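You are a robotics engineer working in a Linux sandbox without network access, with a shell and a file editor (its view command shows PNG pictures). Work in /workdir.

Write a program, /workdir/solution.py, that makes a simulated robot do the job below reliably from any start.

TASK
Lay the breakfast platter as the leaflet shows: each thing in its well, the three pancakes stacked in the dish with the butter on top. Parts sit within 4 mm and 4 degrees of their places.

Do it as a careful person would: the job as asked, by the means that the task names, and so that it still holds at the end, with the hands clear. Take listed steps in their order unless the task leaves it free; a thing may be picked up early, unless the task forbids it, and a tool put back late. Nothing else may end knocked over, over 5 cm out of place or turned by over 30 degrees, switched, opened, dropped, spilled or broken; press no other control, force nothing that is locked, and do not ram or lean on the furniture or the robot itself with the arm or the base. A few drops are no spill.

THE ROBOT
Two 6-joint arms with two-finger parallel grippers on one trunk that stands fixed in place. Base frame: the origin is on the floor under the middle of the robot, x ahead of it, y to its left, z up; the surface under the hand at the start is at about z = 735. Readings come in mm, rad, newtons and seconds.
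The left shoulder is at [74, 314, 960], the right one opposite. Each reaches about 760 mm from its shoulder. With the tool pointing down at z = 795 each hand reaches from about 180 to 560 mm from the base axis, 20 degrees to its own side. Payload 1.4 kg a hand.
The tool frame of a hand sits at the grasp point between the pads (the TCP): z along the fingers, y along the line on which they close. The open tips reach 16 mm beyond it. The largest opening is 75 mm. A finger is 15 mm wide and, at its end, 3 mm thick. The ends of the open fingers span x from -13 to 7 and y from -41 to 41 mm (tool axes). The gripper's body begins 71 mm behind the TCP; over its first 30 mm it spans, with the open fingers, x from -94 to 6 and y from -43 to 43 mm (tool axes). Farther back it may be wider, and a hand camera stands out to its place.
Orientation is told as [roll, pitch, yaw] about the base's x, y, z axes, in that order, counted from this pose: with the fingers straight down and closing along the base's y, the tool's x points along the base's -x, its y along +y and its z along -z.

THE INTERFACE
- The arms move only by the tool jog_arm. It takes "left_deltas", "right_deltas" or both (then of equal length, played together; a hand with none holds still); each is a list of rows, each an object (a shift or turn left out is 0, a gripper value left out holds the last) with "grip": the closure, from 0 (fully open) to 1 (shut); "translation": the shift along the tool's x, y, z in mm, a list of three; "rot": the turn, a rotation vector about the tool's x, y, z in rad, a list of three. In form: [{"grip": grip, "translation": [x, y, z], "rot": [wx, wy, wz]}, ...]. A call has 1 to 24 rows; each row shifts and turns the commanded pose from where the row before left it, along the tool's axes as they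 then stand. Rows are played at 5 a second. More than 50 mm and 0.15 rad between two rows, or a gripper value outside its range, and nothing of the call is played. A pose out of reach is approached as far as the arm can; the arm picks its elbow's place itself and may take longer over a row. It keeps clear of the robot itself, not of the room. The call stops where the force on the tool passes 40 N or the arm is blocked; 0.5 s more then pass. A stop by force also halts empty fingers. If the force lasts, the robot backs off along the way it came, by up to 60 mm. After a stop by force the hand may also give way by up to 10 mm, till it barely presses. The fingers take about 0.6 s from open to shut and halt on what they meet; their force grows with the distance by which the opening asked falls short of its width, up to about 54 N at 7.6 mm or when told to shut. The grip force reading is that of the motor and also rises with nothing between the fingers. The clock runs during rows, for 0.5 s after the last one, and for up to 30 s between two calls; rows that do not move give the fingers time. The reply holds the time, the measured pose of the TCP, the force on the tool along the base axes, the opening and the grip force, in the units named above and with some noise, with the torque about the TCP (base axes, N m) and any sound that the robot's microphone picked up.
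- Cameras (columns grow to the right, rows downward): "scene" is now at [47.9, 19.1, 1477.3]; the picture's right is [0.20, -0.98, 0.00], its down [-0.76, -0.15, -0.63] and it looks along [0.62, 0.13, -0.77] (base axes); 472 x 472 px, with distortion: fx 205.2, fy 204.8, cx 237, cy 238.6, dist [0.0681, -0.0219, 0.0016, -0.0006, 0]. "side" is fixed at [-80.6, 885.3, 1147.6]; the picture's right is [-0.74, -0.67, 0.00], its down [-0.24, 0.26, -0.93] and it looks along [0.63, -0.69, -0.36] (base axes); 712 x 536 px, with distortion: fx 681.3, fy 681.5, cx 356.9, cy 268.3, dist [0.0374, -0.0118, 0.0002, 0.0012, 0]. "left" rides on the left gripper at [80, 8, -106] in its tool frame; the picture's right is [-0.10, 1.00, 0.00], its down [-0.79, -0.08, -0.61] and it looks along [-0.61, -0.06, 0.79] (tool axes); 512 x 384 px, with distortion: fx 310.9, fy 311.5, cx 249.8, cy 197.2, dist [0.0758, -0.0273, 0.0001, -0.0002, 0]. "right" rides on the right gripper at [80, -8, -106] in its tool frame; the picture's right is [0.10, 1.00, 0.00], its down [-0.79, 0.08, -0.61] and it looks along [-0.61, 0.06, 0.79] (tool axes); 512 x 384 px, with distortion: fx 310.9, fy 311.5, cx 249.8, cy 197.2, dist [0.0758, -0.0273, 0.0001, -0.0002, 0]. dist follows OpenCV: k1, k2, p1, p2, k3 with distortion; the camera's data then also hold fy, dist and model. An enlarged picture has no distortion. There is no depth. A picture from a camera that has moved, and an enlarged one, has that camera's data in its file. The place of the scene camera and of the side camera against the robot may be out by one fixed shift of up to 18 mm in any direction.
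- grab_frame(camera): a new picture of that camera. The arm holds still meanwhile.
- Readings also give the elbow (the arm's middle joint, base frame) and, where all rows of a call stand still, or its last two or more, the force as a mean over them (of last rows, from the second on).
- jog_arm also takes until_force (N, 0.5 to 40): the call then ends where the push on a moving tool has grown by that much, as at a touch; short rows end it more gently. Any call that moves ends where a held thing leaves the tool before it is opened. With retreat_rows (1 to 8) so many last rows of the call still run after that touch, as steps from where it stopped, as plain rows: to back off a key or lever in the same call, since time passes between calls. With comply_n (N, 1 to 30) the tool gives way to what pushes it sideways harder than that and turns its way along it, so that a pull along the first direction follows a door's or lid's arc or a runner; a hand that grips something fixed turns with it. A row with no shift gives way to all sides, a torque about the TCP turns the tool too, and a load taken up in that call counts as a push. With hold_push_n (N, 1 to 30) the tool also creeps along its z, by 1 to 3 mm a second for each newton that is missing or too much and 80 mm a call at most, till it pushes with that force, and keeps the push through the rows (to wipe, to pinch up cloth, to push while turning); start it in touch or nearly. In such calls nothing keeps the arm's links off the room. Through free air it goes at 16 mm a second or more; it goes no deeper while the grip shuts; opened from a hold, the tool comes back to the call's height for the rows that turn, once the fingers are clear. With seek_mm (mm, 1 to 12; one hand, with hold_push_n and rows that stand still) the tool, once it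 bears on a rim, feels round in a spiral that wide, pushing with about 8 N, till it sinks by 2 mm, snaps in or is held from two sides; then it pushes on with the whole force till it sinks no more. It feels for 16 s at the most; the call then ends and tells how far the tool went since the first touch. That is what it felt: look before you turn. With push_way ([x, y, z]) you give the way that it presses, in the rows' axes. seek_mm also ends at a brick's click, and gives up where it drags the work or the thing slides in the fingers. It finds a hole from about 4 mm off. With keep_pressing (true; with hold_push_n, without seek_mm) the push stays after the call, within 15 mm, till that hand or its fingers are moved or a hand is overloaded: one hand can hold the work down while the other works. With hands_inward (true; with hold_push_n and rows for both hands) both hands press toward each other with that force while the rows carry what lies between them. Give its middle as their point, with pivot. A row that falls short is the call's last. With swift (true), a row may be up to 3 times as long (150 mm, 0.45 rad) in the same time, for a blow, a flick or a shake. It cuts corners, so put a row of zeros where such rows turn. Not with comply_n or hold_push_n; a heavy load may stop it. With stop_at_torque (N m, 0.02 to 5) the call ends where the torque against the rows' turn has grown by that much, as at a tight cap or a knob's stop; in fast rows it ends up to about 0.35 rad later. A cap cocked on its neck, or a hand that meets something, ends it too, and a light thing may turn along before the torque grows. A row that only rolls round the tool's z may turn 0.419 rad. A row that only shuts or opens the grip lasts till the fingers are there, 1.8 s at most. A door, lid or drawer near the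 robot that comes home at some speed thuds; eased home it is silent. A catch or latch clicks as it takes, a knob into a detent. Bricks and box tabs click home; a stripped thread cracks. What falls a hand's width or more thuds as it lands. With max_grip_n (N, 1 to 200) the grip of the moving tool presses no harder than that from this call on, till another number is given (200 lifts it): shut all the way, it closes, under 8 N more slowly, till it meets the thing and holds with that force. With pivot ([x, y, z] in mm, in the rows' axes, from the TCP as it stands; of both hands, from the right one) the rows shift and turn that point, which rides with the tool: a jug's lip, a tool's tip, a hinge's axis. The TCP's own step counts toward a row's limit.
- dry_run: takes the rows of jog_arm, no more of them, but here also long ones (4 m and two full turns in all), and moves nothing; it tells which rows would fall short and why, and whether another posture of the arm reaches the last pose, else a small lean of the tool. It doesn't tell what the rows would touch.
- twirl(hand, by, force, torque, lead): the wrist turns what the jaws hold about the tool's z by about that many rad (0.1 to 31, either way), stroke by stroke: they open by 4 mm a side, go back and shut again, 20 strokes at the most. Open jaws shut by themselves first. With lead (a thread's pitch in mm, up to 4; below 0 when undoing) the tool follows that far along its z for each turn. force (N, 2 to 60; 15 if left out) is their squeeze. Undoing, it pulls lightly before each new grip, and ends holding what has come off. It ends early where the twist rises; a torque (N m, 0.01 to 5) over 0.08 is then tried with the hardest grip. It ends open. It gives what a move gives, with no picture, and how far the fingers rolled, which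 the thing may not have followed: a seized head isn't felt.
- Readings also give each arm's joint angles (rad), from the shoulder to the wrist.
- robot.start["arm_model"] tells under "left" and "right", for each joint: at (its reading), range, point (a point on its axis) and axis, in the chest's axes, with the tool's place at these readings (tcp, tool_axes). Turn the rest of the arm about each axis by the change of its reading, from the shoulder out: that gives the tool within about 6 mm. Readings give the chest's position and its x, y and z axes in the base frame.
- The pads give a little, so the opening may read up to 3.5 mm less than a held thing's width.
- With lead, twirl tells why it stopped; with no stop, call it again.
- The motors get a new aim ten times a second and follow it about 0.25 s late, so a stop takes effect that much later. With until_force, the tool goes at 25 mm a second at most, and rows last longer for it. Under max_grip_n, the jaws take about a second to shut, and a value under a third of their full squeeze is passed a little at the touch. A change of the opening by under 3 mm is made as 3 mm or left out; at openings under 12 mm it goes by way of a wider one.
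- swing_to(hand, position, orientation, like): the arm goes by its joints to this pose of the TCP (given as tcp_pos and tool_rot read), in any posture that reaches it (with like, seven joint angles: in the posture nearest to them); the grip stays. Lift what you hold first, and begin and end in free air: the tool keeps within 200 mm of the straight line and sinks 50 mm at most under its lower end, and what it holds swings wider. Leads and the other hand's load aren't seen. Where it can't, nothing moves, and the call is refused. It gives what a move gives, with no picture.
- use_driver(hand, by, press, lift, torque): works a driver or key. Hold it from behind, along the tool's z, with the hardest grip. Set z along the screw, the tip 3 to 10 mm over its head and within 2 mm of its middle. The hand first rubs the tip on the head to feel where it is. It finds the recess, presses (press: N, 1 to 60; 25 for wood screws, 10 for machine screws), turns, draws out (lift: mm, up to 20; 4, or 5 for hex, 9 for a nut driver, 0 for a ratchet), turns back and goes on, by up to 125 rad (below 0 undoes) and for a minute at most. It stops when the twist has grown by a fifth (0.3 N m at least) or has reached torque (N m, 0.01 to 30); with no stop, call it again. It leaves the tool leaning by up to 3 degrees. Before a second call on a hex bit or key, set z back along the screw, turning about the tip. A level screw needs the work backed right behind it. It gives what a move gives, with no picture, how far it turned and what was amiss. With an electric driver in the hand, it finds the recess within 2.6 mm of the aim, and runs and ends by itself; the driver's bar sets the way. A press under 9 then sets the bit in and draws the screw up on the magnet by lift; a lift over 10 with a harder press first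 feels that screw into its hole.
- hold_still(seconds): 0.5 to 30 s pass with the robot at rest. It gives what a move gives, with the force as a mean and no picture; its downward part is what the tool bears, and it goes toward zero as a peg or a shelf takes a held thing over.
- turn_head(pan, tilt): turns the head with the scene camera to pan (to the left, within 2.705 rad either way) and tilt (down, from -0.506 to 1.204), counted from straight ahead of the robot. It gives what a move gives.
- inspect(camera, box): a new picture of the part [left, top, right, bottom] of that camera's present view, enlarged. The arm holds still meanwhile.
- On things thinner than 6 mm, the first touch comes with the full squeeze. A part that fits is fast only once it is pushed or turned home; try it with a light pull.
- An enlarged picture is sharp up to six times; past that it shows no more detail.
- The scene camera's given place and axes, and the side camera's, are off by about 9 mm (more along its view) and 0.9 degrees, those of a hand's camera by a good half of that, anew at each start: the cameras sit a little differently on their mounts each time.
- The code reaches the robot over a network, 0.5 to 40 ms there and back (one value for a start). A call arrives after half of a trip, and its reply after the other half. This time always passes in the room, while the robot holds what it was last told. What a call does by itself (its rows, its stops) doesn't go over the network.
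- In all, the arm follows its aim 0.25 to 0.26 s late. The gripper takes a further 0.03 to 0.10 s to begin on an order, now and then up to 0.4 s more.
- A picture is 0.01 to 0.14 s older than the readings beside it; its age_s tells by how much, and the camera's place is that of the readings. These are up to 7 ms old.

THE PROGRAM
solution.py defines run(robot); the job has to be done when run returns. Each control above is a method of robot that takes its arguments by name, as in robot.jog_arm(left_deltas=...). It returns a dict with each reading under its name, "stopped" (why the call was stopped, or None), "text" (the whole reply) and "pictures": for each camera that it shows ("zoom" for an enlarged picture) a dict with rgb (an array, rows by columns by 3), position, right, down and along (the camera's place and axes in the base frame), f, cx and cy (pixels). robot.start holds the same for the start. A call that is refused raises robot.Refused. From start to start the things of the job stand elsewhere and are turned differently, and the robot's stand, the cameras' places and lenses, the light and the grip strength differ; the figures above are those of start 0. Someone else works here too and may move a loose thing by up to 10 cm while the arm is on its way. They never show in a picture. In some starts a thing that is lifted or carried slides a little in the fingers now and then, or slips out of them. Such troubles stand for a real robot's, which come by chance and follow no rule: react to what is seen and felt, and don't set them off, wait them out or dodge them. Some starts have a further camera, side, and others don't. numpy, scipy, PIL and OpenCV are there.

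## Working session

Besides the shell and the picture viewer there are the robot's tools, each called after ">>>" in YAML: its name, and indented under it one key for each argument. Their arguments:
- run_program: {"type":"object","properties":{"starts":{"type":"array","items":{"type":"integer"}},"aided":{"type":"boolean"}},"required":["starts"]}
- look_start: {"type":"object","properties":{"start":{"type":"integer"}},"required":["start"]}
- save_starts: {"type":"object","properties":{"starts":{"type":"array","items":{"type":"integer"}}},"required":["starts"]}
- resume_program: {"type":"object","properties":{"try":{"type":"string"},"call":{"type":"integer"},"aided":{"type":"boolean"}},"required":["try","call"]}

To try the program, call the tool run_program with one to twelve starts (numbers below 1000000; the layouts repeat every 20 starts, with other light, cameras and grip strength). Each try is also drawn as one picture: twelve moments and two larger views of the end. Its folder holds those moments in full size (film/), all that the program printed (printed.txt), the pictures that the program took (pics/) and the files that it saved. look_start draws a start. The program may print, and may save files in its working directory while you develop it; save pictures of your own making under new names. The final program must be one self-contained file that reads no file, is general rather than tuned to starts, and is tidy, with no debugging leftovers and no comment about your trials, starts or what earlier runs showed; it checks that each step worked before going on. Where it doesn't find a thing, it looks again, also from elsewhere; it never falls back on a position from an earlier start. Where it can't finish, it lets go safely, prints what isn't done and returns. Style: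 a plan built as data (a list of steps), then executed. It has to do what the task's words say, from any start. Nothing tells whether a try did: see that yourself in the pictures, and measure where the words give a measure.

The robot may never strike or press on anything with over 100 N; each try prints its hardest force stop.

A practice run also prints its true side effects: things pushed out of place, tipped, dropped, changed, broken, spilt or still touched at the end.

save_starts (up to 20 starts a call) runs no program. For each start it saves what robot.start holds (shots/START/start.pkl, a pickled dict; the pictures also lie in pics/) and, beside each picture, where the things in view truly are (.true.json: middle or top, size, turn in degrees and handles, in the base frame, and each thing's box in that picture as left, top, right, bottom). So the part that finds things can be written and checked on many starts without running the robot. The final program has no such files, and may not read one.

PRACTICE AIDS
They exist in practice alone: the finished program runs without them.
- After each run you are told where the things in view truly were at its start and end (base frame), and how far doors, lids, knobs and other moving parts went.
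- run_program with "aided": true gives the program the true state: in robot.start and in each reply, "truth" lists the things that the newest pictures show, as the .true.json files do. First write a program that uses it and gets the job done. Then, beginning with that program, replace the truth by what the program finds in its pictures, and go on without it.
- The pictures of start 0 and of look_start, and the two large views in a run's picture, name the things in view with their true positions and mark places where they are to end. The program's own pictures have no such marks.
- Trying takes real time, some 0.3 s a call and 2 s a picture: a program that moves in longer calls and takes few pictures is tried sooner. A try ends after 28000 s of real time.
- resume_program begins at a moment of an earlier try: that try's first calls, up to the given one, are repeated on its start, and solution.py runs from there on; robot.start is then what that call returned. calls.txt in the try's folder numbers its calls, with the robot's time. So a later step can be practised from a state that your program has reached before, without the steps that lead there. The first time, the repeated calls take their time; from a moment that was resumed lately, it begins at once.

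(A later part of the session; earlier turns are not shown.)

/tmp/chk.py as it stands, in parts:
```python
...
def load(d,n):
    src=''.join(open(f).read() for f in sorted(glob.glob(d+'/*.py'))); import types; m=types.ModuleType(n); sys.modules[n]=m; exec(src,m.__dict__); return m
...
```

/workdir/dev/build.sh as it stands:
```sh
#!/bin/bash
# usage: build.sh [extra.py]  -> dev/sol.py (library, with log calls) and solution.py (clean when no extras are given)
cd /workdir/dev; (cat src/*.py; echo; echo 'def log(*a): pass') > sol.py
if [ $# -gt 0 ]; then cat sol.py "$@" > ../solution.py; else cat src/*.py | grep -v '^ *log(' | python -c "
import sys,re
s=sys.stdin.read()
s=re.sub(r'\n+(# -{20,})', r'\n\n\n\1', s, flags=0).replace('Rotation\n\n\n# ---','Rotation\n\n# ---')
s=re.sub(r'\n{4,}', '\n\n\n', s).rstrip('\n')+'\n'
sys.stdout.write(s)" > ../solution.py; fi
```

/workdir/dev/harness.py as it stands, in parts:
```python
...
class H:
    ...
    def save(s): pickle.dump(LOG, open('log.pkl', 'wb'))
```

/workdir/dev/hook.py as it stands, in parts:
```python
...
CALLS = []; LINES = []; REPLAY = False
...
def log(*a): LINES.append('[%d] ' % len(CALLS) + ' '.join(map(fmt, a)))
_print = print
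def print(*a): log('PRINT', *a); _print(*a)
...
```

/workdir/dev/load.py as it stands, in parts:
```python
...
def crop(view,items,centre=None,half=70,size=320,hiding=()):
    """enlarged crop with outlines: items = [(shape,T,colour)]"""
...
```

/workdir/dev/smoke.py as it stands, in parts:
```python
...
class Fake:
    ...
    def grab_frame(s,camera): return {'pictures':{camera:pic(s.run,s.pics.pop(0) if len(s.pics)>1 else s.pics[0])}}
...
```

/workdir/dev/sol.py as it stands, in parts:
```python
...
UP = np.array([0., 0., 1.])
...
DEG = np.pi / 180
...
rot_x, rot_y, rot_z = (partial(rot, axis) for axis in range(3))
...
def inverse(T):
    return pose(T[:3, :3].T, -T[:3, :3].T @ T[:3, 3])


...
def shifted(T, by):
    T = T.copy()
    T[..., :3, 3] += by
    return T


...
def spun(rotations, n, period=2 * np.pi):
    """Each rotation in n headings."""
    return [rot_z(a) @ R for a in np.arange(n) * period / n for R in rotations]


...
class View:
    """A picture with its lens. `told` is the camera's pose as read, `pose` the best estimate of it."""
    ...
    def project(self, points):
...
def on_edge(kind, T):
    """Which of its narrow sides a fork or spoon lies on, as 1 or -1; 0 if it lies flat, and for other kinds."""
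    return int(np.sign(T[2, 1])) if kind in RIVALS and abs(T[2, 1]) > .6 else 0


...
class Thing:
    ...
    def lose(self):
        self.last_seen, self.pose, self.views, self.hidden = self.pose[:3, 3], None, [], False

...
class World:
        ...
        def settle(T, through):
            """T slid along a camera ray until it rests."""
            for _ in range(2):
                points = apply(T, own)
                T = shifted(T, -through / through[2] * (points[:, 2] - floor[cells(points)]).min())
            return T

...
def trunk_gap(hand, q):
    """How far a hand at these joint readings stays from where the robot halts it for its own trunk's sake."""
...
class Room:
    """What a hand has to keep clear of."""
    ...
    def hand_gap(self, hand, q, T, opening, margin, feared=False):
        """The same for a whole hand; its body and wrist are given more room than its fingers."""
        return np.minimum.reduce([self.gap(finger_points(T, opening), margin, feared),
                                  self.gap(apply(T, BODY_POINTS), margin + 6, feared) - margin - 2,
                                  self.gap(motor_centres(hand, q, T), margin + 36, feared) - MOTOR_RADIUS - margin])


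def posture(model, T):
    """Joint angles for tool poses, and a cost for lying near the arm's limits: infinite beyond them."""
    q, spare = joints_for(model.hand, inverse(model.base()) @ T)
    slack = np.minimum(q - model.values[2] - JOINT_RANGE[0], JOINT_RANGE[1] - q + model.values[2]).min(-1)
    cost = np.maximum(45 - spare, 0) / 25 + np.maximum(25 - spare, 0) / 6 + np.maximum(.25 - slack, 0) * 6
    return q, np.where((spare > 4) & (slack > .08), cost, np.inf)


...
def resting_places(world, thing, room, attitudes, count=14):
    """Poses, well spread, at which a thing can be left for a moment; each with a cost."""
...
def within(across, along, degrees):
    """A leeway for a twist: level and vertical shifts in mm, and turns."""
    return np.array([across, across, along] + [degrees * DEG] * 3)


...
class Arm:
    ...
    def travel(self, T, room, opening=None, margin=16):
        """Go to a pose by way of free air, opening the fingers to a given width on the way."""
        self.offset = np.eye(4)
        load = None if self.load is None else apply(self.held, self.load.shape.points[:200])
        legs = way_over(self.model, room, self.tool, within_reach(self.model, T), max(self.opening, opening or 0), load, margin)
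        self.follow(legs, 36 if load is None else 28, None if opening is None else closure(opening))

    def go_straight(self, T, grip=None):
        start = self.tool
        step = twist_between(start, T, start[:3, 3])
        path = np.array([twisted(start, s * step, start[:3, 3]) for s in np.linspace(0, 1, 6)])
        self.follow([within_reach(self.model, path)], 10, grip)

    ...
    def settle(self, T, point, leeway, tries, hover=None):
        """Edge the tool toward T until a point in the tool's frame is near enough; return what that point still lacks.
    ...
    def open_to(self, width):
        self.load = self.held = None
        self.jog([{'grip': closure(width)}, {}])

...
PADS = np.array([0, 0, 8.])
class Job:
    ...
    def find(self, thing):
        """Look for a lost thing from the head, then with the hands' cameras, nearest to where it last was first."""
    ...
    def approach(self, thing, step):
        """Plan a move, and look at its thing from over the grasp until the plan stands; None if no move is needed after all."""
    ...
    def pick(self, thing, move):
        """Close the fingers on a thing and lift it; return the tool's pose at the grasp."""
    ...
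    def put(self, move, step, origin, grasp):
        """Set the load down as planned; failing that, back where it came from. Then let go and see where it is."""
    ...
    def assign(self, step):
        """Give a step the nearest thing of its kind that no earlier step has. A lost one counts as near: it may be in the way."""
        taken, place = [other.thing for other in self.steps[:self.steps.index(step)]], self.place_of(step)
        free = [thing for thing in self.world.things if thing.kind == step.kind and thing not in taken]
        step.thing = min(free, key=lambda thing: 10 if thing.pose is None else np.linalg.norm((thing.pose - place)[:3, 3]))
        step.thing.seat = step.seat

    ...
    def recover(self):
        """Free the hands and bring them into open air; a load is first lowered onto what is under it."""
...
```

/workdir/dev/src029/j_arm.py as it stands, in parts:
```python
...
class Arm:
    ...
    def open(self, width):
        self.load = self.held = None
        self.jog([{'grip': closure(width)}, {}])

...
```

```bash
cd /workdir/dev && git -C /workdir status 2>/dev/null | head -1; diff <(cat src053/*.py) <(cat src/*.py) | head -120; ls ../runs | tail -4
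```

```text
142,143c142,144
< def ellipsoid(centre, radii, colour):
<     rings, colours = lathe([(np.sin(a), -np.cos(a), colour) for a in np.linspace(0, np.pi, 9)], 20)
---
> def bowl(centre, radii, colour):
>     """Rings for the lower half of an ellipsoid."""
>     rings, colours = lathe([(np.sin(a), -np.cos(a), colour) for a in np.linspace(0, np.pi / 2, 5)] + [(0, 0, '')], 20)
237c238
< SHAPES['spoon'] = Shape(*HANDLE, ellipsoid((53.1, 0, 9), (23.1, 14.1, 4.8), 'steel'))
---
> SHAPES['spoon'] = Shape(*HANDLE, bowl((53.1, 0, 9), (23.1, 14.1, 4.8), 'steel'))
278c279
< BITES = {'butter': 1.}                                              # how far the pads may press into food that keeps a dent
---
> BITES = {'butter': 1., 'pancake': 5.5}                              # how far the pads may press into food that keeps a dent
753a755,759
> def on_edge(kind, T):
>     """Which of its narrow sides a fork or spoon lies on, as 1 or -1; 0 if it lies flat, and for other kinds."""
>     return int(np.sign(T[2, 1])) if kind in RIVALS and abs(T[2, 1]) > .6 else 0
> 
> 
759c765
<     return T @ pose(rot_x(np.pi)) if kind in ('pancake', 'butter') and T[2, 2] < 0 else T
---
>     return T @ pose(rot_x(np.pi)) if kind in BOXES + ('pancake',) and T[2, 2] < 0 and not on_edge(kind, T) else T
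1153c1159,1160
<             rough = [fit(T @ pose(R), reaches=(5, 3, 2)) for R in FLAT + LOOKALIKES.get(thing.kind, [])]
---
>             turns = [rot_x(np.pi)] if on_edge(thing.kind, T) else LOOKALIKES.get(thing.kind, [])
>             rough = [fit(T @ pose(R), reaches=(5, 3, 2)) for R in FLAT + turns]
1292a1300
>         self.slant = .9 if kind in RIVALS else .5       # the greatest slope of the line on which the fingers close
1302c1310
<     'pancake': (3, 36, [Spot(56, 13, 4), Spot(56, 17, 8, cost=.7)]),
---
>     'pancake': (200, 36, [Spot(56, 13, 4), Spot(56, 17, 8, cost=.7)]),
1318a1327,1330
> # For cutlery that has fallen on either narrow side: by the upper half of the handle.
> EDGE_SPOTS = [Spot(15.8, 13, 10, x, yaw=yaw, depth=4, cost=abs(x + 25) / 40, pitches=STEEP)
>               for yaw in (0, 180) for x in (0, -25, -45, -67)]
> EDGE_GRASPS = {side: Grasps('fork', 30, 1, EDGE_SPOTS, rot_x(-side * np.pi / 2)) for side in (1, -1)}
1383c1395
< def strain(model, T, width, room):
---
> def strain(model, T, width, room, slant):
1387c1399
<     ok = np.isfinite(cost) & (tilt < 63) & (np.abs(T[..., 2, 1]) < .5)
---
>     ok = np.isfinite(cost) & (tilt < 63) & (np.abs(T[..., 2, 1]) < slant)
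1434c1446
< def resting_places(world, thing, room, count=14):
---
> def resting_places(world, thing, room, attitudes, count=14):
1440c1452
<     for R in RESTING_ATTITUDES.get(thing.kind, FLAT):
---
>     for R in attitudes:
1475c1487,1490
<     room, table = Room(world, thing), GRASPS[thing.kind]
---
>     room, table, attitudes = Room(world, thing), GRASPS[thing.kind], RESTING_ATTITUDES.get(thing.kind, FLAT)
>     side = on_edge(thing.kind, thing.pose)
>     if side:        # set it down leaning so far that it falls flat
>         table, attitudes, goal = EDGE_GRASPS[side], spun([rot_x(side * 35 * DEG)], 12), None
1478c1493
<         return np.array([strain(models[hand], tools, table.width + spare, room) for hand in SIDES])
---
>         return np.array([strain(models[hand], tools, table.width + spare, room, table.slant) for hand in SIDES])
1495c1510
<                  for T, risk in resting_places(world, thing, room)]
---
>                  for T, risk in resting_places(world, thing, room, attitudes)]
2264c2279
<         cost = strain(arm.model, T, arm.opening, room) + 1.5 * (T[:, 2, 3] - T[0, 2, 3])
---
>         cost = strain(arm.model, T, arm.opening, room, GRASPS[arm.load.kind].slant) + 1.5 * (T[:, 2, 3] - T[0, 2, 3])
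057_start144
058_start144
059_start147
060_start147
```

```bash
cd /workdir/dev && cat > edge.py <<'EOF'

# ---- dev: lay the cutlery on its edge, and practise tipping it flat
def _truth(s, thing, tag):
    r = s.robot.grab_frame(camera='scene')
    t = [t for t in r.get('truth') or [] if thing.kind in t['name']]
    T = thing.pose
    _print(tag, thing.kind, (t[0]['centre'], t[0]['yaw'], t[0]['tilt']) if t else None, 'seen', None if T is None else (T[:3, 3], T[2, :3]))
    log('TRUTH', tag, thing.kind, (t[0]['centre'], t[0]['yaw'], t[0]['tilt']) if t else None, 'seen', None if T is None else (T[:3, 3], T[2, :3]))
def _lay(s):
    rng = np.random.default_rng(int(abs(s.robot.start['left_tcp_pos'][0] * 977)))
    for step in s.steps: s.assign(step)
    for i in range(16):
        if len(CALLS) > 520: break
        step = s.steps[-2 if i < 11 else -1]; thing = step.thing
        try:
            if thing.pose is None: s.find(thing)
            move = s.approach(thing, s.steps[0]); origin = thing.pose
            if on_edge(thing.kind, thing.pose):
                _truth(s, thing, 'before')
                s.put(move, step, origin, s.pick(thing, move)); _truth(s, thing, 'tipped')
                continue
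            s.pick(thing, move); arm = s.arms[move.hand]; room = Room(s.world, thing)
            places = resting_places(s.world, thing, room, spun([rot_x(rng.choice([-1, 1]) * 80 * DEG)], 12))
            for lift in range(10, 60, 4):
                T = np.array([shifted(P, lift * UP) for P, _ in places]) @ inverse(arm.held)
                q, cost = posture(arm.model, T); ok = np.isfinite(cost)
                ok[ok] = (room.hand_gap(arm.hand, q[ok], T[ok], 30, 4, True) > 5) & (trunk_gap(arm.hand, q[ok]) > 15)
                if ok.any(): break
            T = T[np.where(ok, cost + rng.uniform(0, 2, len(ok)), np.inf).argmin()]
            arm.travel(shifted(T, 30 * UP), room); arm.go_straight(T); arm.settle(T, PADS, within(2, 2, 3), 3)
            thing.pose = shifted(arm.tool @ arm.held, -lift * UP); arm.open_to(32); arm.go_straight(shifted(T, 80 * UP)); arm.open_to(75)
            log('dropped', lift); thing.lose(); s.find(thing); _truth(s, thing, 'dropped')
        except Trouble as t: print(t); s.recover()
    s.steps = []
Job.lay = _lay
EOF
bash build.sh hook.py edge.py
```

```text
(no output)
```

>>> run_program:
  starts: [145,147,142,143]
  aided: true

```text
start 145: the program ran to its end; ended at 739 s after 316 calls; force stops 0; side effects: none; picture: runs/061_start145/film.png
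truly, at the start (base frame, mm): breakfast platter middle [515.0, 25.0, 742.0], turned -90.0 degrees; blue pancake dish middle [644.0, 439.0, 756.0], turned -55.0 degrees; mini pancake middle [345.0, 310.0, 755.0], turned -172.0 degrees; mini pancake middle [567.0, 245.0, 755.0], turned -91.0 degrees; mini pancake middle [381.0, 440.0, 755.0], turned -166.0 degrees; butter cube middle [321.0, 398.0, 747.0], turned 91.0 degrees; white egg cup middle [484.0, 250.0, 762.0], turned 180.0 degrees; boiled egg middle [375.0, 215.0, 762.0], turned -36.0 degrees; blue coffee cup middle [615.0, -246.0, 772.0], turned -157.0 degrees; corked syrup cruet middle [718.0, -431.0, 756.0], turned 91.0 degrees; white jam pot middle [551.0, -341.0, 763.0], turned -140.0 degrees; jam pot lid middle [448.0, -412.0, 756.0], turned -11.0 degrees; rolled red napkin middle [425.0, -213.0, 759.0], turned -89.0 degrees; dessert fork middle [456.0, -270.0, 751.0], turned 78.0 degrees; egg spoon middle [340.0, -364.0, 751.0], turned 173.0 degrees; green prep board middle [488.0, -300.0, 739.0], turned -89.0 degrees
truly, at the end (base frame, mm): breakfast platter middle [515.0, 25.0, 742.0], turned -90.0 degrees; blue pancake dish middle [644.0, 439.0, 756.0], turned -55.0 degrees; mini pancake middle [345.0, 310.0, 755.0], turned -172.0 degrees; mini pancake middle [567.0, 245.0, 755.0], turned -91.0 degrees; mini pancake middle [381.0, 440.0, 755.0], turned -166.0 degrees; butter cube middle [321.0, 398.0, 747.0], turned 91.0 degrees; white egg cup middle [484.0, 250.0, 762.0], turned 180.0 degrees; boiled egg middle [375.0, 215.0, 762.0], turned -36.0 degrees; blue coffee cup middle [615.0, -246.0, 772.0], turned -157.0 degrees; corked syrup cruet middle [718.0, -431.0, 756.0], turned 91.0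 degrees; white jam pot middle [551.0, -340.0, 763.0], turned -139.0 degrees; jam pot lid middle [445.0, -414.0, 756.0], turned -18.0 degrees; rolled red napkin middle [425.0, -213.0, 759.0], turned -89.0 degrees; dessert fork middle [414.0, -336.0, 753.0], turned -175.0 degrees; egg spoon middle [582.0, -223.0, 751.0], turned 126.0 degrees; green prep board middle [495.0, 353.0, 746.0], turned -90.0 degrees
dropped spoon ([579.0, -223.0, 751.0], -56.0, 0) seen (array([ 590. , -236.5,  743.5]), array([ 0., -0.,  1.]))
dropped spoon ([438.0, -349.0, 751.0], -129.0, 0) seen (array([ 445.8, -362.3,  750.7]), array([-0., -0.,  1.]))
dropped spoon ([560.0, -446.0, 743.0], 88.0, 180) seen (array([ 568.7, -457.3,  742.8]), array([-0.,  0.,  1.]))
dropped spoon ([582.0, -223.0, 751.0], 126.0, 180) seen (array([ 594.5, -237.2,  741.2]), array([ 0., -0.,  1.]))
no way to move the spoon
no way to move the spoon
no way to move the spoon
no way to move the spoon
no way to move the spoon
no way to move the spoon
no way to move the spoon
dropped fork ([485.0, -395.0, 753.0], 180.0, 90) seen (array([ 494.7, -409.6,  757.7]), array([0.1, 1. , 0.1]))
before fork ([485.0, -395.0, 753.0], 180.0, 90) seen (array([ 496.1, -408.5,  748.9]), array([-0. , -1. , -0.1]))
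tipped fork ([414.0, -374.0, 753.0], -176.0, 90) seen (array([ 421.4, -388.4,  755.2]), array([0., 0., 1.]))
the fork is not where it was
before fork ([414.0, -374.0, 753.0], -176.0, 90) seen (array([ 423.6, -388.5,  752.4]), array([ 0., -1., -0.]))
tipped fork ([415.0, -355.0, 751.0], -94.0, 180) seen (array([ 423.7, -372.6,  750.7]), array([-0., -0.,  1.]))
dropped fork ([414.0, -336.0, 753.0], -175.0, 90) seen (array([ 422.4, -351. ,  751.5]), array([ 0., -1.,  0.]))
The platter is laid.

start 147: the program ran to its end; ended at 1479 s after 530 calls; force stops 0; side effects: none; picture: runs/061_start147/film.png
truly, at the start (base frame, mm): breakfast platter middle [365.0, 75.0, 742.0], turned -90.0 degrees; blue pancake dish middle [458.0, 502.0, 756.0], turned 63.0 degrees; mini pancake middle [316.0, 481.0, 755.0], turned -90.0 degrees; mini pancake middle [316.0, 357.0, 755.0], turned 16.0 degrees; mini pancake middle [225.0, 447.0, 755.0], turned 175.0 degrees; butter cube middle [183.0, 286.0, 747.0], turned -173.0 degrees; white egg cup middle [387.0, 324.0, 762.0], turned -90.0 degrees; boiled egg middle [486.0, 265.0, 758.0], turned 165.0 degrees; blue coffee cup middle [472.0, -213.0, 772.0], turned -85.0 degrees; corked syrup cruet middle [447.0, -371.0, 788.0], turned 130.0 degrees; white jam pot middle [410.0, -297.0, 763.0], turned -180.0 degrees; jam pot lid middle [342.0, -377.0, 755.0], turned -116.0 degrees; rolled red napkin middle [344.0, -157.0, 759.0], turned 76.0 degrees; dessert fork middle [291.0, -221.0, 751.0], turned -91.0 degrees; egg spoon middle [238.0, -318.0, 751.0], turned 24.0 degrees; green prep board middle [354.0, 407.0, 746.0], turned -90.0 degrees
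truly, at the end (base frame, mm): breakfast platter middle [365.0, 75.0, 742.0], turned -90.0 degrees; blue pancake dish middle [458.0, 502.0, 756.0], turned 63.0 degrees; mini pancake middle [316.0, 481.0, 755.0], turned -90.0 degrees; mini pancake middle [316.0, 357.0, 755.0], turned 16.0 degrees; mini pancake middle [225.0, 447.0, 755.0], turned 175.0 degrees; butter cube middle [183.0, 286.0, 747.0], turned -173.0 degrees; white egg cup middle [387.0, 324.0, 762.0], turned -90.0 degrees; boiled egg middle [486.0, 265.0, 758.0], turned 165.0 degrees; blue coffee cup middle [472.0, -213.0, 772.0], turned -85.0 degrees; corked syrup cruet middle [447.0, -371.0, 788.0], turned 130.0 degrees; white jam pot middle [410.0, -297.0, 763.0], turned -180.0 degrees; jam pot lid middle [381.0, -414.0, 748.0], turned -145.0 degrees; rolled red napkin middle [344.0, -157.0, 759.0], turned 76.0 degrees; dessert fork middle [520.0, 26.0, 745.0], turned 97.0 degrees; egg spoon middle [538.0, 25.0, 747.0], turned 103.0 degrees; green prep board middle [354.0, 407.0, 746.0], turned -90.0 degrees
dropped spoon ([275.0, 317.0, 751.0], 93.0, 0) seen (array([272.9, 321.7, 751.8]), array([0., 0., 1.]))
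dropped spoon ([545.0, -1.0, 743.0], -175.0, 0) seen (array([547.9,   7.9, 743. ]), array([0., 0., 1.]))
dropped spoon ([525.0, -21.0, 743.0], 152.0, 0) seen (array([523.4, -11.7, 751. ]), array([0., 0., 1.]))
dropped spoon ([566.0, 174.0, 743.0], 160.0, 180) seen (array([566.2, 183.3, 742.9]), array([-0.,  0.,  1.]))
dropped spoon ([559.0, 122.0, 743.0], -14.0, 180) seen (array([558.4, 131.5, 743.1]), array([-0.,  0.,  1.]))
dropped spoon ([306.0, -332.0, 755.0], 9.0, 90) seen (array([ 314.5, -325.7,  755.5]), array([0., 1., 0.]))
before spoon ([306.0, -332.0, 755.0], 9.0, 90) seen (array([ 316.6, -325.8,  754.7]), array([ 0.,  1., -0.]))
tipped spoon ([268.0, -287.0, 751.0], -62.0, 180) seen (array([ 275.2, -280.6,  751.2]), array([ 0., -0.,  1.]))
the right arm stopped: stopped in row 6 (right hand): the held thing left the tool; the commanded pose is now the measured one
dropped spoon ([535.0, 180.0, 743.0], -165.0, 180) seen (array([535.6, 189.2, 740.4]), array([-0.,  0.,  1.]))
dropped spoon ([538.0, 25.0, 747.0], 103.0, 90) seen (array([ 323.9, -122.2,  788. ]), array([-0.,  0.,  1.]))
the fingers did not close on the spoon as expected
the fork is nowhere to be seen
before fork ([313.0, -197.0, 753.0], 143.0, 90) seen (array([ 319.5, -191.3,  752.6]), array([ 0., -1.,  0.]))
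tipped fork ([314.0, -258.0, 751.0], 89.0, 180) seen (array([ 321.7, -251.1,  750.4]), array([-0., -0.,  1.]))
dropped fork ([520.0, 26.0, 745.0], 97.0, 90) seen (array([522.9,  34.8, 744.8]), array([-0., -1., -0.]))
The platter is laid.

start 142: the program ran to its end; ended at 1647 s after 529 calls; force stops 0; side effects: none; picture: runs/061_start142/film.png
truly, at the start (base frame, mm): breakfast platter middle [413.0, 66.0, 742.0], turned -90.0 degrees; blue pancake dish middle [489.0, 510.0, 756.0], turned 67.0 degrees; mini pancake middle [357.0, 477.0, 755.0], turned -90.0 degrees; mini pancake middle [350.0, 385.0, 755.0], turned -20.0 degrees; mini pancake middle [261.0, 503.0, 755.0], turned 27.0 degrees; butter cube middle [270.0, 368.0, 750.0], turned -80.0 degrees; white egg cup middle [458.0, 344.0, 762.0], turned -178.0 degrees; boiled egg middle [580.0, 197.0, 755.0], turned -79.0 degrees; blue coffee cup middle [511.0, -196.0, 772.0], turned 175.0 degrees; corked syrup cruet middle [469.0, -281.0, 788.0], turned -21.0 degrees; white jam pot middle [542.0, -358.0, 763.0], turned 86.0 degrees; jam pot lid middle [304.0, -361.0, 756.0], turned -66.0 degrees; rolled red napkin middle [297.0, -175.0, 759.0], turned -94.0 degrees; dessert fork middle [327.0, -227.0, 751.0], turned -88.0 degrees; egg spoon middle [327.0, -283.0, 751.0], turned -92.0 degrees; wooden crank knob middle [510.0, -540.0, 753.0], turned -90.0 degrees
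truly, at the end (base frame, mm): breakfast platter middle [413.0, 66.0, 742.0], turned -90.0 degrees; blue pancake dish middle [489.0, 510.0, 756.0], turned 67.0 degrees; mini pancake middle [357.0, 477.0, 755.0], turned -90.0 degrees; mini pancake middle [347.0, 388.0, 755.0], turned -20.0 degrees; mini pancake middle [261.0, 503.0, 755.0], turned 27.0 degrees; butter cube middle [270.0, 368.0, 750.0], turned -80.0 degrees; white egg cup middle [458.0, 344.0, 762.0], turned -178.0 degrees; boiled egg middle [572.0, 192.0, 755.0], turned -91.0 degrees; blue coffee cup middle [514.0, -195.0, 772.0], turned 171.0 degrees; corked syrup cruet middle [470.0, -279.0, 788.0], turned -21.0 degrees; white jam pot middle [543.0, -358.0, 763.0], turned 86.0 degrees; jam pot lid middle [304.0, -361.0, 756.0], turned -66.0 degrees; rolled red napkin middle [297.0, -175.0, 759.0], turned -94.0 degrees; dessert fork middle [479.0, -309.0, 753.0], turned -103.0 degrees; egg spoon middle [596.0, 216.0, 747.0], turned 99.0 degrees; green prep board middle [395.0, 403.0, 746.0], turned -90.0 degrees
dropped spoon ([413.0, -303.0, 755.0], -26.0, 90) seen (array([ 423.8, -305.6,  756.2]), array([ 0.,  1., -0.]))
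before spoon ([413.0, -303.0, 755.0], -26.0, 90) seen (array([ 425.3, -304.9,  755.8]), array([ 0., -1.,  0.]))
tipped spoon ([379.0, -287.0, 751.0], 118.0, 180) seen (array([ 386.9, -291.5,  762.1]), array([-0.2, -0. ,  1. ]))
dropped spoon ([474.0, -347.0, 753.0], 152.0, 90) seen (array([ 488.4, -345.7,  753.2]), array([-0. , -1. ,  0.1]))
before spoon ([474.0, -347.0, 753.0], 152.0, 90) seen (array([ 489.8, -349. ,  751.6]), array([ 0. , -1. ,  0.1]))
tipped spoon ([451.0, -324.0, 751.0], 61.0, 180) seen (array([ 465.8, -322.4,  749. ]), array([-0.,  0.,  1.]))
dropped spoon ([336.0, 342.0, 751.0], 109.0, 180) seen (array([327. , 331.2, 764.3]), array([-0.1,  0.1,  1. ]))
dropped spoon ([438.0, -209.0, 751.0], 57.0, 180) seen (array([ 449.1, -210. ,  750.7]), array([-0.,  0.,  1.]))
dropped spoon ([454.0, -308.0, 751.0], 65.0, 180) seen (array([ 467.1, -308.7,  748.7]), array([-0. , -0.1,  1. ]))
dropped spoon ([334.0, 342.0, 751.0], 110.0, 180) seen (array([325.6, 331.2, 763.7]), array([-0.1,  0.1,  1. ]))
dropped spoon ([596.0, 216.0, 747.0], 99.0, 90) seen (array([ 531.5, -123.6,  746.4]), array([0., 1., 0.]))
the spoon is not where it was
the spoon is not where it was
the right arm stopped: stopped in row 2 (right hand): the held thing left the tool; the commanded pose is now the measured one
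dropped fork ([428.0, -298.0, 751.0], -114.0, 0) seen (array([ 440.8, -299.2,  750.8]), array([-0., -0.,  1.]))
the fork is nowhere to be seen
the fork is nowhere to be seen
The platter is laid.

start 143: the program ran to its end; ended at 1663 s after 460 calls; force stops 0; side effects: none; picture: runs/061_start143/film.png
truly, at the start (base frame, mm): breakfast platter middle [465.0, 75.0, 742.0], turned -90.0 degrees; blue pancake dish middle [562.0, 459.0, 756.0], turned 156.0 degrees; mini pancake middle [409.0, 492.0, 755.0], turned 91.0 degrees; mini pancake middle [380.0, 339.0, 755.0], turned 163.0 degrees; mini pancake middle [301.0, 503.0, 755.0], turned 152.0 degrees; butter cube middle [270.0, 347.0, 747.0], turned -100.0 degrees; white egg cup middle [501.0, 301.0, 762.0], turned -13.0 degrees; boiled egg middle [296.0, 266.0, 755.0], turned -94.0 degrees; blue coffee cup middle [557.0, -186.0, 772.0], turned -117.0 degrees; corked syrup cruet middle [499.0, -284.0, 788.0], turned -177.0 degrees; white jam pot middle [591.0, -350.0, 763.0], turned -43.0 degrees; jam pot lid middle [363.0, -361.0, 756.0], turned 126.0 degrees; rolled red napkin middle [381.0, -170.0, 759.0], turned -87.0 degrees; dessert fork middle [384.0, -230.0, 751.0], turned -85.0 degrees; egg spoon middle [386.0, -286.0, 751.0], turned -89.0 degrees; green prep board middle [445.0, 403.0, 746.0], turned -90.0 degrees
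truly, at the end (base frame, mm): breakfast platter middle [465.0, 75.0, 742.0], turned -90.0 degrees; blue pancake dish middle [562.0, 459.0, 756.0], turned 156.0 degrees; mini pancake middle [409.0, 492.0, 755.0], turned 91.0 degrees; mini pancake middle [380.0, 339.0, 755.0], turned 163.0 degrees; mini pancake middle [301.0, 503.0, 755.0], turned 152.0 degrees; butter cube middle [270.0, 347.0, 747.0], turned -100.0 degrees; white egg cup middle [501.0, 301.0, 762.0], turned -13.0 degrees; boiled egg middle [296.0, 266.0, 755.0], turned -94.0 degrees; blue coffee cup middle [557.0, -186.0, 772.0], turned -117.0 degrees; corked syrup cruet middle [499.0, -284.0, 788.0], turned -177.0 degrees; white jam pot middle [591.0, -350.0, 763.0], turned -43.0 degrees; jam pot lid middle [363.0, -361.0, 756.0], turned 126.0 degrees; rolled red napkin middle [381.0, -170.0, 759.0], turned -87.0 degrees; dessert fork middle [421.0, 383.0, 751.0], turned 65.0 degrees; egg spoon middle [632.0, 79.0, 747.0], turned 111.0 degrees; green prep board middle [445.0, 403.0, 746.0], turned -90.0 degrees
dropped spoon ([471.0, -343.0, 751.0], 51.0, 180) seen (array([ 468.6, -349.5,  751. ]), array([-0.,  0.,  1.]))
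dropped spoon ([632.0, 79.0, 747.0], 111.0, 90) seen (array([409.6, 255.1, 764.7]), array([-0.1,  0.1,  1. ]))
the spoon is not where it was
no way to move the spoon
no way to move the spoon
no way to move the spoon
no way to move the spoon
no way to move the spoon
no way to move the spoon
no way to move the spoon
no way to move the spoon
dropped fork ([475.0, -326.0, 753.0], -28.0, 90) seen (array([ 471.5, -331.7,  754.2]), array([-0. , -1. , -0.1]))
before fork ([475.0, -326.0, 753.0], -28.0, 90) seen (array([ 471.7, -333. ,  752.5]), array([ 0., -1.,  0.]))
tipped fork ([483.0, -325.0, 751.0], -92.0, 0) seen (array([ 481.5, -331.7,  750.7]), array([ 0., -0.,  1.]))
the fork is nowhere to be seen
the fork is nowhere to be seen
the fork is nowhere to be seen
The platter is laid.
```

```bash
cd /workdir/runs && for r in 142 147 145 143; do echo == $r; grep -B7 -A0 "TRUTH before" 061_start$r/log.txt | grep -v "settle\|anchor\|confirm" | cut -c1-170; grep "TRUTH tipped" 061_start$r/log.txt | cut -c1-120; done; sed -n 1,136p ../dev/src/d_vision.py
```

```text
== 142
[88] spot spoon p[ 668.2 -536.5  742.9] z[-0.  0.  1.] g0.30 m0.46 s1.00
[91] spot spoon p[ 423.8 -305.6  756.2] z[-0.42 -0.91 -0.  ] g0.74 m0.74 s0.80
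[92] TRUTH dropped spoon [413.0, -303.0, 755.0] -26.00 90 seen [ 423.8 -305.6  756.2] [ 0.  1. -0.]
[92] cost 23.08
[95] measure spoon p[ 425.3 -304.9  755.8] z[0.42 0.91 0.  ] g0.72 m0.73,0.72 s0.81,1.00
[95] cost 21.53
[96] TRUTH before spoon [413.0, -303.0, 755.0] -26.00 90 seen [ 425.3 -304.9  755.8] [ 0. -1.  0.]
--
[134] spot spoon p[ 488.4 -345.7  753.2] z[0.76 0.65 0.1 ] g0.56 m0.85 s1.00
[135] TRUTH dropped spoon [474.0, -347.0, 753.0] 152.00 90 seen [ 488.4 -345.7  753.2] [-0.  -1.   0.1]
[135] cost 23.03
[137] measure spoon p[ 489.8 -349.   751.6] z[0.76 0.64 0.09] g0.84 m0.86,0.83 s1.00,1.00
[137] cost 21.86
[138] TRUTH before spoon [474.0, -347.0, 753.0] 152.00 90 seen [ 489.8 -349.   751.6] [ 0.  -1.   0.1]
[113] TRUTH tipped spoon [379.0, -287.0, 751.0] 118.00 180 seen [ 386.9 -291.5  762.1] [-0.2 -0.   1. ]
[159] TRUTH tipped spoon [451.0, -324.0, 751.0] 61.00 180 seen [ 465.8 -322.4  749. ] [-0.  0.  1.]
== 147
[241] spot spoon p[ 385.9 -319.6  742.4] z[-0.18  0.98 -0.01] g0.37 m0.86 s0.68
[244] spot spoon p[ 314.5 -325.7  755.5] z[-0.16  0.99  0.  ] g0.87 m0.87 s1.00
[245] TRUTH dropped spoon [306.0, -332.0, 755.0] 9.00 90 seen [ 314.5 -325.7  755.5] [0. 1. 0.]
[245] cost 22.85
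[247] measure spoon p[ 316.6 -325.8  754.7] z[-0.16  0.99 -0.01] g0.86 m0.86,0.86 s1.00,0.94
[247] cost 22.09
[248] TRUTH before spoon [306.0, -332.0, 755.0] 9.00 90 seen [ 316.6 -325.8  754.7] [ 0.  1. -0.]
--
[472] spot spoon p[ 332.8 -107.3  765.8] z[-0.01 -0.03  1.  ] g0.29 m0.50 s1.00
[472] spot fork p[ 318.6 -192.   752.8] z[-0.39 -0.92  0.01] g0.43 m0.86 s1.00
[475] spot fork p[ 318.3 -191.   752.6] z[0.38 0.93 0.01] g1.00 m1.00 s1.00
[475] cost 22.64
[478] measure fork p[ 319.5 -191.3  752.6] z[0.37 0.93 0.01] g0.90 m0.98,0.83 s1.00,1.00
[478] cost 21.51
[479] TRUTH before fork [313.0, -197.0, 753.0] 143.00 90 seen [ 319.5 -191.3  752.6] [ 0. -1.  0.]
[265] TRUTH tipped spoon [268.0, -287.0, 751.0] -62.00 180 seen [ 275.2 -280.6  751.2] [ 0. -0.  1.]
[499] TRUTH tipped fork [314.0, -258.0, 751.0] 89.00 180 seen [ 321.7 -251.1  750.4] [-0. -0.  1.]
== 145
[227] spot fork p[ 513.1 -196.5  755.9] z[-0.02  0.01  1.  ] g0.04 m0.55 s0.52
[229] spot fork p[ 280.6 -242.1  743. ] z[-0. -0.  1.] g0.16 m0.41 s1.00
[231] spot fork p[ 494.7 -409.6  757.7] z[0.14 0.98 0.1 ] g0.99 m0.99 s0.69
[232] TRUTH dropped fork [485.0, -395.0, 753.0] 180.00 90 seen [ 494.7 -409.6  757.7] [0.1 1.  0.1]
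[232] cost 22.93
[235] measure fork p[ 496.1 -408.5  748.9] z[-0.14 -0.98 -0.1 ] g0.94 m0.99,0.87 s0.72,0.45
[235] cost 21.81
[236] TRUTH before fork [485.0, -395.0, 753.0] 180.00 90 seen [ 496.1 -408.5  748.9] [-0.  -1.  -0.1]
--
[267] spot fork p[ 422.  -387.6  752.7] z[0.03 1.   0.  ] g0.68 m0.82 s1.00
[267] cost 22.89
[269] measure fork p[ 423.6 -388.5  752.4] z[-0.03 -1.   -0.  ] g0.83 m0.82,0.83 s1.00,0.65
[269] cost 21.99
[270] TRUTH before fork [414.0, -374.0, 753.0] -176.00 90 seen [ 423.6 -388.5  752.4] [ 0. -1. -0.]
[256] TRUTH tipped fork [414.0, -374.0, 753.0] -176.00 90 seen [ 421.4 -388.4  755.2] [0. 0. 1.]
[292] TRUTH tipped fork [415.0, -355.0, 751.0] -94.00 180 seen [ 423.7 -372.6  750.7] [-0. -0.  1.]
== 143
[218] measure spoon p[653.5  10.9 743.7] z[ 0.   -0.02  1.  ] g0.51 m0.50,0.52 s0.68,1.00
[218] spot fork p[ 471.5 -331.7  754.2] z[ 0.56  0.83 -0.07] g0.54 m0.97 s1.00
[219] TRUTH dropped fork [475.0, -326.0, 753.0] -28.00 90 seen [ 471.5 -331.7  754.2] [-0.  -1.  -0.1]
[219] cost 24.19
[222] measure fork p[ 471.7 -333.   752.5] z[0.55 0.83 0.01] g0.94 m0.94,0.93 s1.00,0.90
[222] cost 22.20
[223] TRUTH before fork [475.0, -326.0, 753.0] -28.00 90 seen [ 471.7 -333.   752.5] [ 0. -1.  0.]
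[252] TRUTH tipped fork [483.0, -325.0, 751.0] -92.00 0 seen [ 481.5 -331.7  750.7] [ 0. -0.  1.]

# ---------------------------------------------------------------- pictures and outline fitting

TONE_AXES = np.array([[.3, .55, .15], [.7, -1.3, .6], [.5, .5, -1]], np.float32).T     # lightness, pinkness, yellowness
CONTRAST = np.array([1, 2, 1.8], np.float32)                                           # their weights in an edge
LIGHTER, STEELIER = np.array([(1, 0, 0), (.6, 1.4, -1.4)], np.float32)                 # two ways in which a tone can change


def sample(image, uv):
    flat = uv.astype(np.float32).reshape(len(uv), -1, 2)
    values = cv2.remap(image, flat[..., 0], flat[..., 1], cv2.INTER_LINEAR, borderMode=cv2.BORDER_REPLICATE)
    return values.reshape(uv.shape[:-1] + image.shape[2:])


class View:
    """A picture with its lens. `told` is the camera's pose as read, `pose` the best estimate of it."""

    def __init__(self, picture, camera):
        self.camera, self.rgb = camera, picture['rgb']
        self.focal = np.array([picture['f'], picture.get('fy', picture['f'])], float)
        self.centre = np.array([picture['cx'], picture['cy']], float)
        self.lens = np.array(picture['dist'], float) if picture.get('dist') is not None else None
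        self.size = np.array(self.rgb.shape[1::-1])
        u, _, vt = np.linalg.svd(np.stack([picture['right'], picture['down'], picture['along']], 1))
        self.told = self.pose = pose(u @ vt, picture['position'])
        self.slack = 1.         # how far the whole view may be off
        self.blockers = []      # triangles that hide what lies behind them
        self.taken = None       # pixels whose edges belong to something else
        self.tone = np.log(cv2.GaussianBlur(self.rgb.astype(np.float32), (0, 0), .7) + 10) @ TONE_AXES

    def project(self, points):
        d = (points - self.pose[:3, 3]) @ self.pose[:3, :3]
        x = np.clip(d[..., :2] / np.maximum(d[..., 2:], 1e-3), -3, 3)
        if self.lens is not None:
            k1, k2, p1, p2 = self.lens[:4]
            a, b = x[..., 0], x[..., 1]
            r2 = np.minimum(a * a + b * b, 2.5)
            g = 1 + k1 * r2 + k2 * r2 * r2
            x = np.stack([a * g + 2 * p1 * a * b + p2 * (r2 + 2 * a * a), b * g + p1 * (r2 + 2 * b * b) + 2 * p2 * a * b], -1)
        return x * self.focal + self.centre

    def rays(self, uv):
        x = (np.asarray(uv, float) - self.centre) / self.focal
        if self.lens is not None:
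            x = cv2.undistortPoints(x.reshape(-1, 1, 2), np.eye(3), self.lens).reshape(x.shape)
        return np.concatenate([x, np.ones(x.shape[:-1] + (1,))], -1) @ self.pose[:3, :3].T

    def on_plane(self, uv, z):
        d = self.rays(uv)
        return self.pose[:3, 3] + d * (z - self.pose[2, 3]) / np.minimum(d[..., 2:], -1e-3)

    def mm_per_pixel(self, points):
        return np.maximum((points - self.pose[:3, 3]) @ self.pose[:3, 2], 20) / self.focal[0]

    def contains(self, uv, margin=3):
        return ((uv > margin) & (uv < self.size - 1 - margin)).all(-1)

    def sees(self, points, triangles=(), skin=1.):
        """Which points lie in the picture with no triangle in front of them."""
        seen = self.contains(self.project(points))
        seen[seen] = unhidden(self.pose[:3, 3], points[seen], triangles, skin)
        return seen


def unhidden(eye, points, triangles, skin=1.):
    """Which points have no triangle more than `skin` mm in front of them."""
    seen, d = np.ones(len(points), bool), (points - eye).astype(np.float32)
    reach = 1 - skin / np.linalg.norm(d, axis=1, keepdims=True)
    for corners in triangles:
        a, b, c = (corners - eye).astype(np.float32).transpose(1, 0, 2)
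        ab, bc, ca = np.cross(a, b), np.cross(b, c), np.cross(c, a)
        volume = (a * bc).sum(1)
        front, todo = volume < 0, np.flatnonzero(seen)
        u, v, w = d[todo] @ ab[front].T, d[todo] @ bc[front].T, d[todo] @ ca[front].T
        seen[todo] = ~((u <= 0) & (v <= 0) & (w <= 0) & ((u + v + w) * reach[todo] < volume[front])).any(1)
    return seen


def outline(shape, T, view, hiding=(), count=160):
    """Points on the shape's visible edges, their directions, their keys (see find_edges), and the share in sight."""
    eye = apply(inverse(T), view.pose[:3, 3])
    facing = (((eye - shape.vertices[shape.faces[:, 0]]) * shape.normals).sum(1) > 0)[shape.beside]
    chosen = np.flatnonzero((facing[:, 0] != facing[:, 1]) | (shape.creased & facing[:, 0]))
    a, b = shape.vertices[shape.edges[chosen]].transpose(1, 0, 2)
    length = np.linalg.norm(np.cross(b - a, unit(a - eye)), axis=1)
    run = np.cumsum(length)
    at = (np.arange(count) + .5) * run[-1] / count
    k = np.searchsorted(run, at)
    t, face = (run[k] - at) / length[k], shape.beside[chosen[k], 0]
    points, along = apply(T, b[k] + t[:, None] * (a - b)[k]), unit((b - a)[k]) @ T[:3, :3].T
    across = unit(np.cross(along, points - view.pose[:3, 3]))
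    inward = np.sign(((apply(T, shape.vertices[shape.faces[face]].mean(1)) - points) * across).sum(1))
    keys = np.outer(inward * (shape.colours[face] == 'steel'), STEELIER)
    own = [apply(T, shape.vertices)[shape.faces]]
    seen = view.sees(points + .1 * across, own, 2.5) | view.sees(points - .1 * across, own, 2.5)
    in_picture = view.contains(view.project(points))
    whole = seen.sum() + .8 * (~in_picture).sum()
    seen[seen] = view.sees(points[seen], hiding)
    return points[seen], along[seen], keys[seen], seen.sum() / max(whole, 1)


def find_edges(view, points, along, keys, reach):
    """Search across each model edge for the picture's edge, within about `reach` mm.

    Returns the direction of the search, how far the edge lies that way, and its strength.
    A key tells how the tone has to change in that direction; where it is zero, any change will do.
    """
    across = unit(np.cross(along, points - view.pose[:3, 3]))
    uv = view.project(points)
    step = view.project(points + .1 * across) - uv
    scale = np.linalg.norm(step, axis=1) / .1 + 1e-6
    tangent = unit(view.project(points + .1 * along) - uv)
    span = np.maximum(reach * scale, 1.5)
    pitch = np.maximum(span / 12, .5)
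    s = np.arange(-16, 17) * pitch[:, None]
    line = uv[:, None] + s[..., None] * unit(step)[:, None]
    profile = sum(sample(view.tone, line + k * tangent[:, None]) for k in (-1.5, 0, 1.5)) / 3
    change, s, keyed = profile[:, 2:] - profile[:, :-2], s[:, 1:-1], keys.any(1)
    strength = np.where(keyed[:, None], (change * keys[:, None]).sum(-1), np.linalg.norm(change * CONTRAST, axis=-1))
    peak = np.pad((strength[:, 1:-1] >= strength[:, :-2]) & (strength[:, 1:-1] > strength[:, 2:]), ((0, 0), (1, 1)))
    merit = peak * np.sqrt(np.maximum(strength, 0)) * np.exp(-.5 * (s / span[:, None]) ** 2)
    i, k = np.arange(len(uv)), np.clip(merit.argmax(1), 1, s.shape[1] - 2)
    a, b, c = strength[i, k - 1], strength[i, k], strength[i, k + 1]
    offset = s[i, k] + pitch * np.clip(.5 * (a - c) / np.minimum(a - 2 * b + c, -1e-6), -1, 1)
    uv = uv + offset[:, None] * unit(step)
    found = (merit.max(1) > 0) & view.contains(uv)
    if view.taken is not None:
        found &= keyed | (sample(view.taken, uv) == 0)
    return across, offset / scale, np.maximum(b, 0) * found


def clearness(strength):
    return np.clip((strength - .012) / .04, 0, 1)


@dataclass
```

```bash
cd /workdir/dev && cat > edgepics.py <<'EOF'
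import pickle, re, numpy as np, cv2, sol as S, sys
from PIL import Image, ImageDraw
cases=[('142',95),('142',137),('147',244),('147',247),('147',478),('145',235),('145',269),('143',222)]
tiles=[]
for r,n in cases:
    start,calls=pickle.load(open(f'/workdir/runs/061_start{r}/calls.pkl','rb'))
    name,k,d=calls[n-1]; cam=k['camera']; p=dict(d['pictures'][cam]); p['rgb']=cv2.imdecode(p['rgb'],1)
    kind='spoon' if len(tiles)<4 else 'fork'
    t=[t for t in d['truth'] if kind in t['name']][0]; l,tp,rr,b=t['box']; c=((l+rr)/2,(tp+b)/2); h=max(rr-l,b-tp)/2+8
    v=S.View(p,cam); cc=np.array(t['centre']); o=v.project(cc)
    im=Image.fromarray(p['rgb']).crop((int(c[0]-h),int(c[1]-h),int(c[0]+h),int(c[1]+h))).resize((500,500),Image.LANCZOS)
    D=ImageDraw.Draw(im)
    for ax,col in (((20,0,0),'red'),((0,20,0),'blue')):
        e=v.project(cc+ax)-o; e=e/np.linalg.norm(e)*30; D.line([40,40,40+e[0],40+e[1]],fill=col,width=3)
    D.text((80,5),f'{r} {n}',fill='black'); tiles.append(im)
sh=Image.new('RGB',(2000,1000))
for i,t in enumerate(tiles): sh.paste(t,(500*(i%4),500*(i//4)))
sh.save('/workdir/pics/edgepics.png')
EOF
python edgepics.py
```

```text
Traceback (most recent call last):
  File "/workdir/dev/edgepics.py", line 9, in <module>
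    t=[t for t in d['truth'] if kind in t['name']][0]; l,tp,rr,b=t['box']; c=((l+rr)/2,(tp+b)/2); h=max(rr-l,b-tp)/2+8
                                                                 ~^^^^^^^
KeyError: 'box'
```

View /workdir/pics/edgepics.png

```text
The path /workdir/pics/edgepics.png does not exist. Please provide a valid path.
```

```bash
cd /workdir/dev && sed -i "s/; l,tp,rr,b=t\['box'\]; c=.*$//; s/o=v.project(cc)$/o=v.project(cc); c=o; h=85\/v.mm_per_pixel(cc)/" edgepics.py && python edgepics.py
```

```text
(no output)
```

View /workdir/pics/edgepics.png

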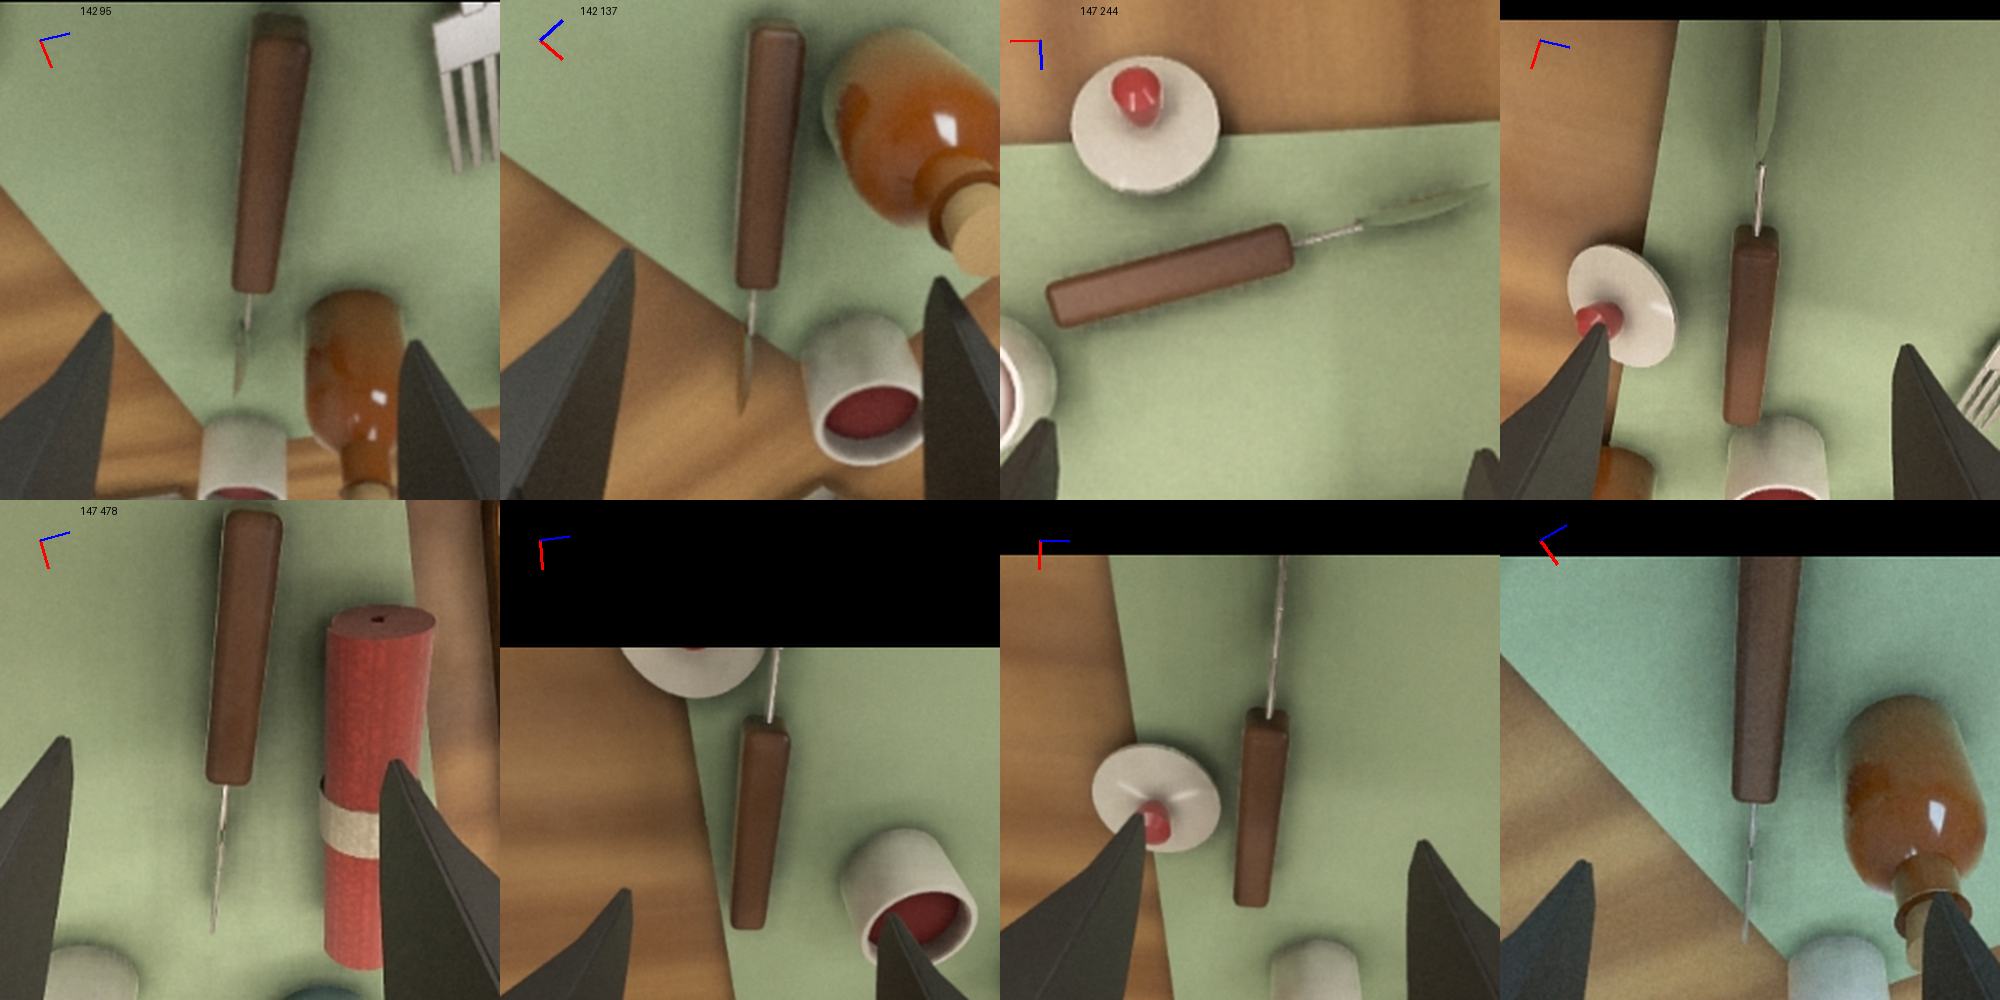

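```bash
cd /workdir/runs && grep -H "left the tool\|lost its load" */printed.txt | grep -v "^061" | sed 's/\/printed.txt:/ /' | awk '{k=$2; if($3 ~ /cup:/) k=$2"_cup"; print $1, k}' | awk '{split($1,a,"_start"); key=a[2]" "$2; if(!(key in s)){s[key]=1; c[$2]++; l[$2]=l[$2]" "$1}} END{for(k in c) print k, c[k], (k ~ /fork|spoon/ ? l[k] : "")}'; ls -d */ | grep -v "^06\|^05[4-9]" | sed 's/.*_start//' | sort -u | wc -l
```

```text
cruet: 2 
pancake: 6 
egg: 6 
spoon: 3  019_start3 024_start15 053_start147
fork: 3  012_start1 030_start82 053_start145
the 6 
napkin: 3 
pot: 4 
butter: 1 
dish: 1 
cup: 2 
STOP 1 
egg_cup 2 
103
```

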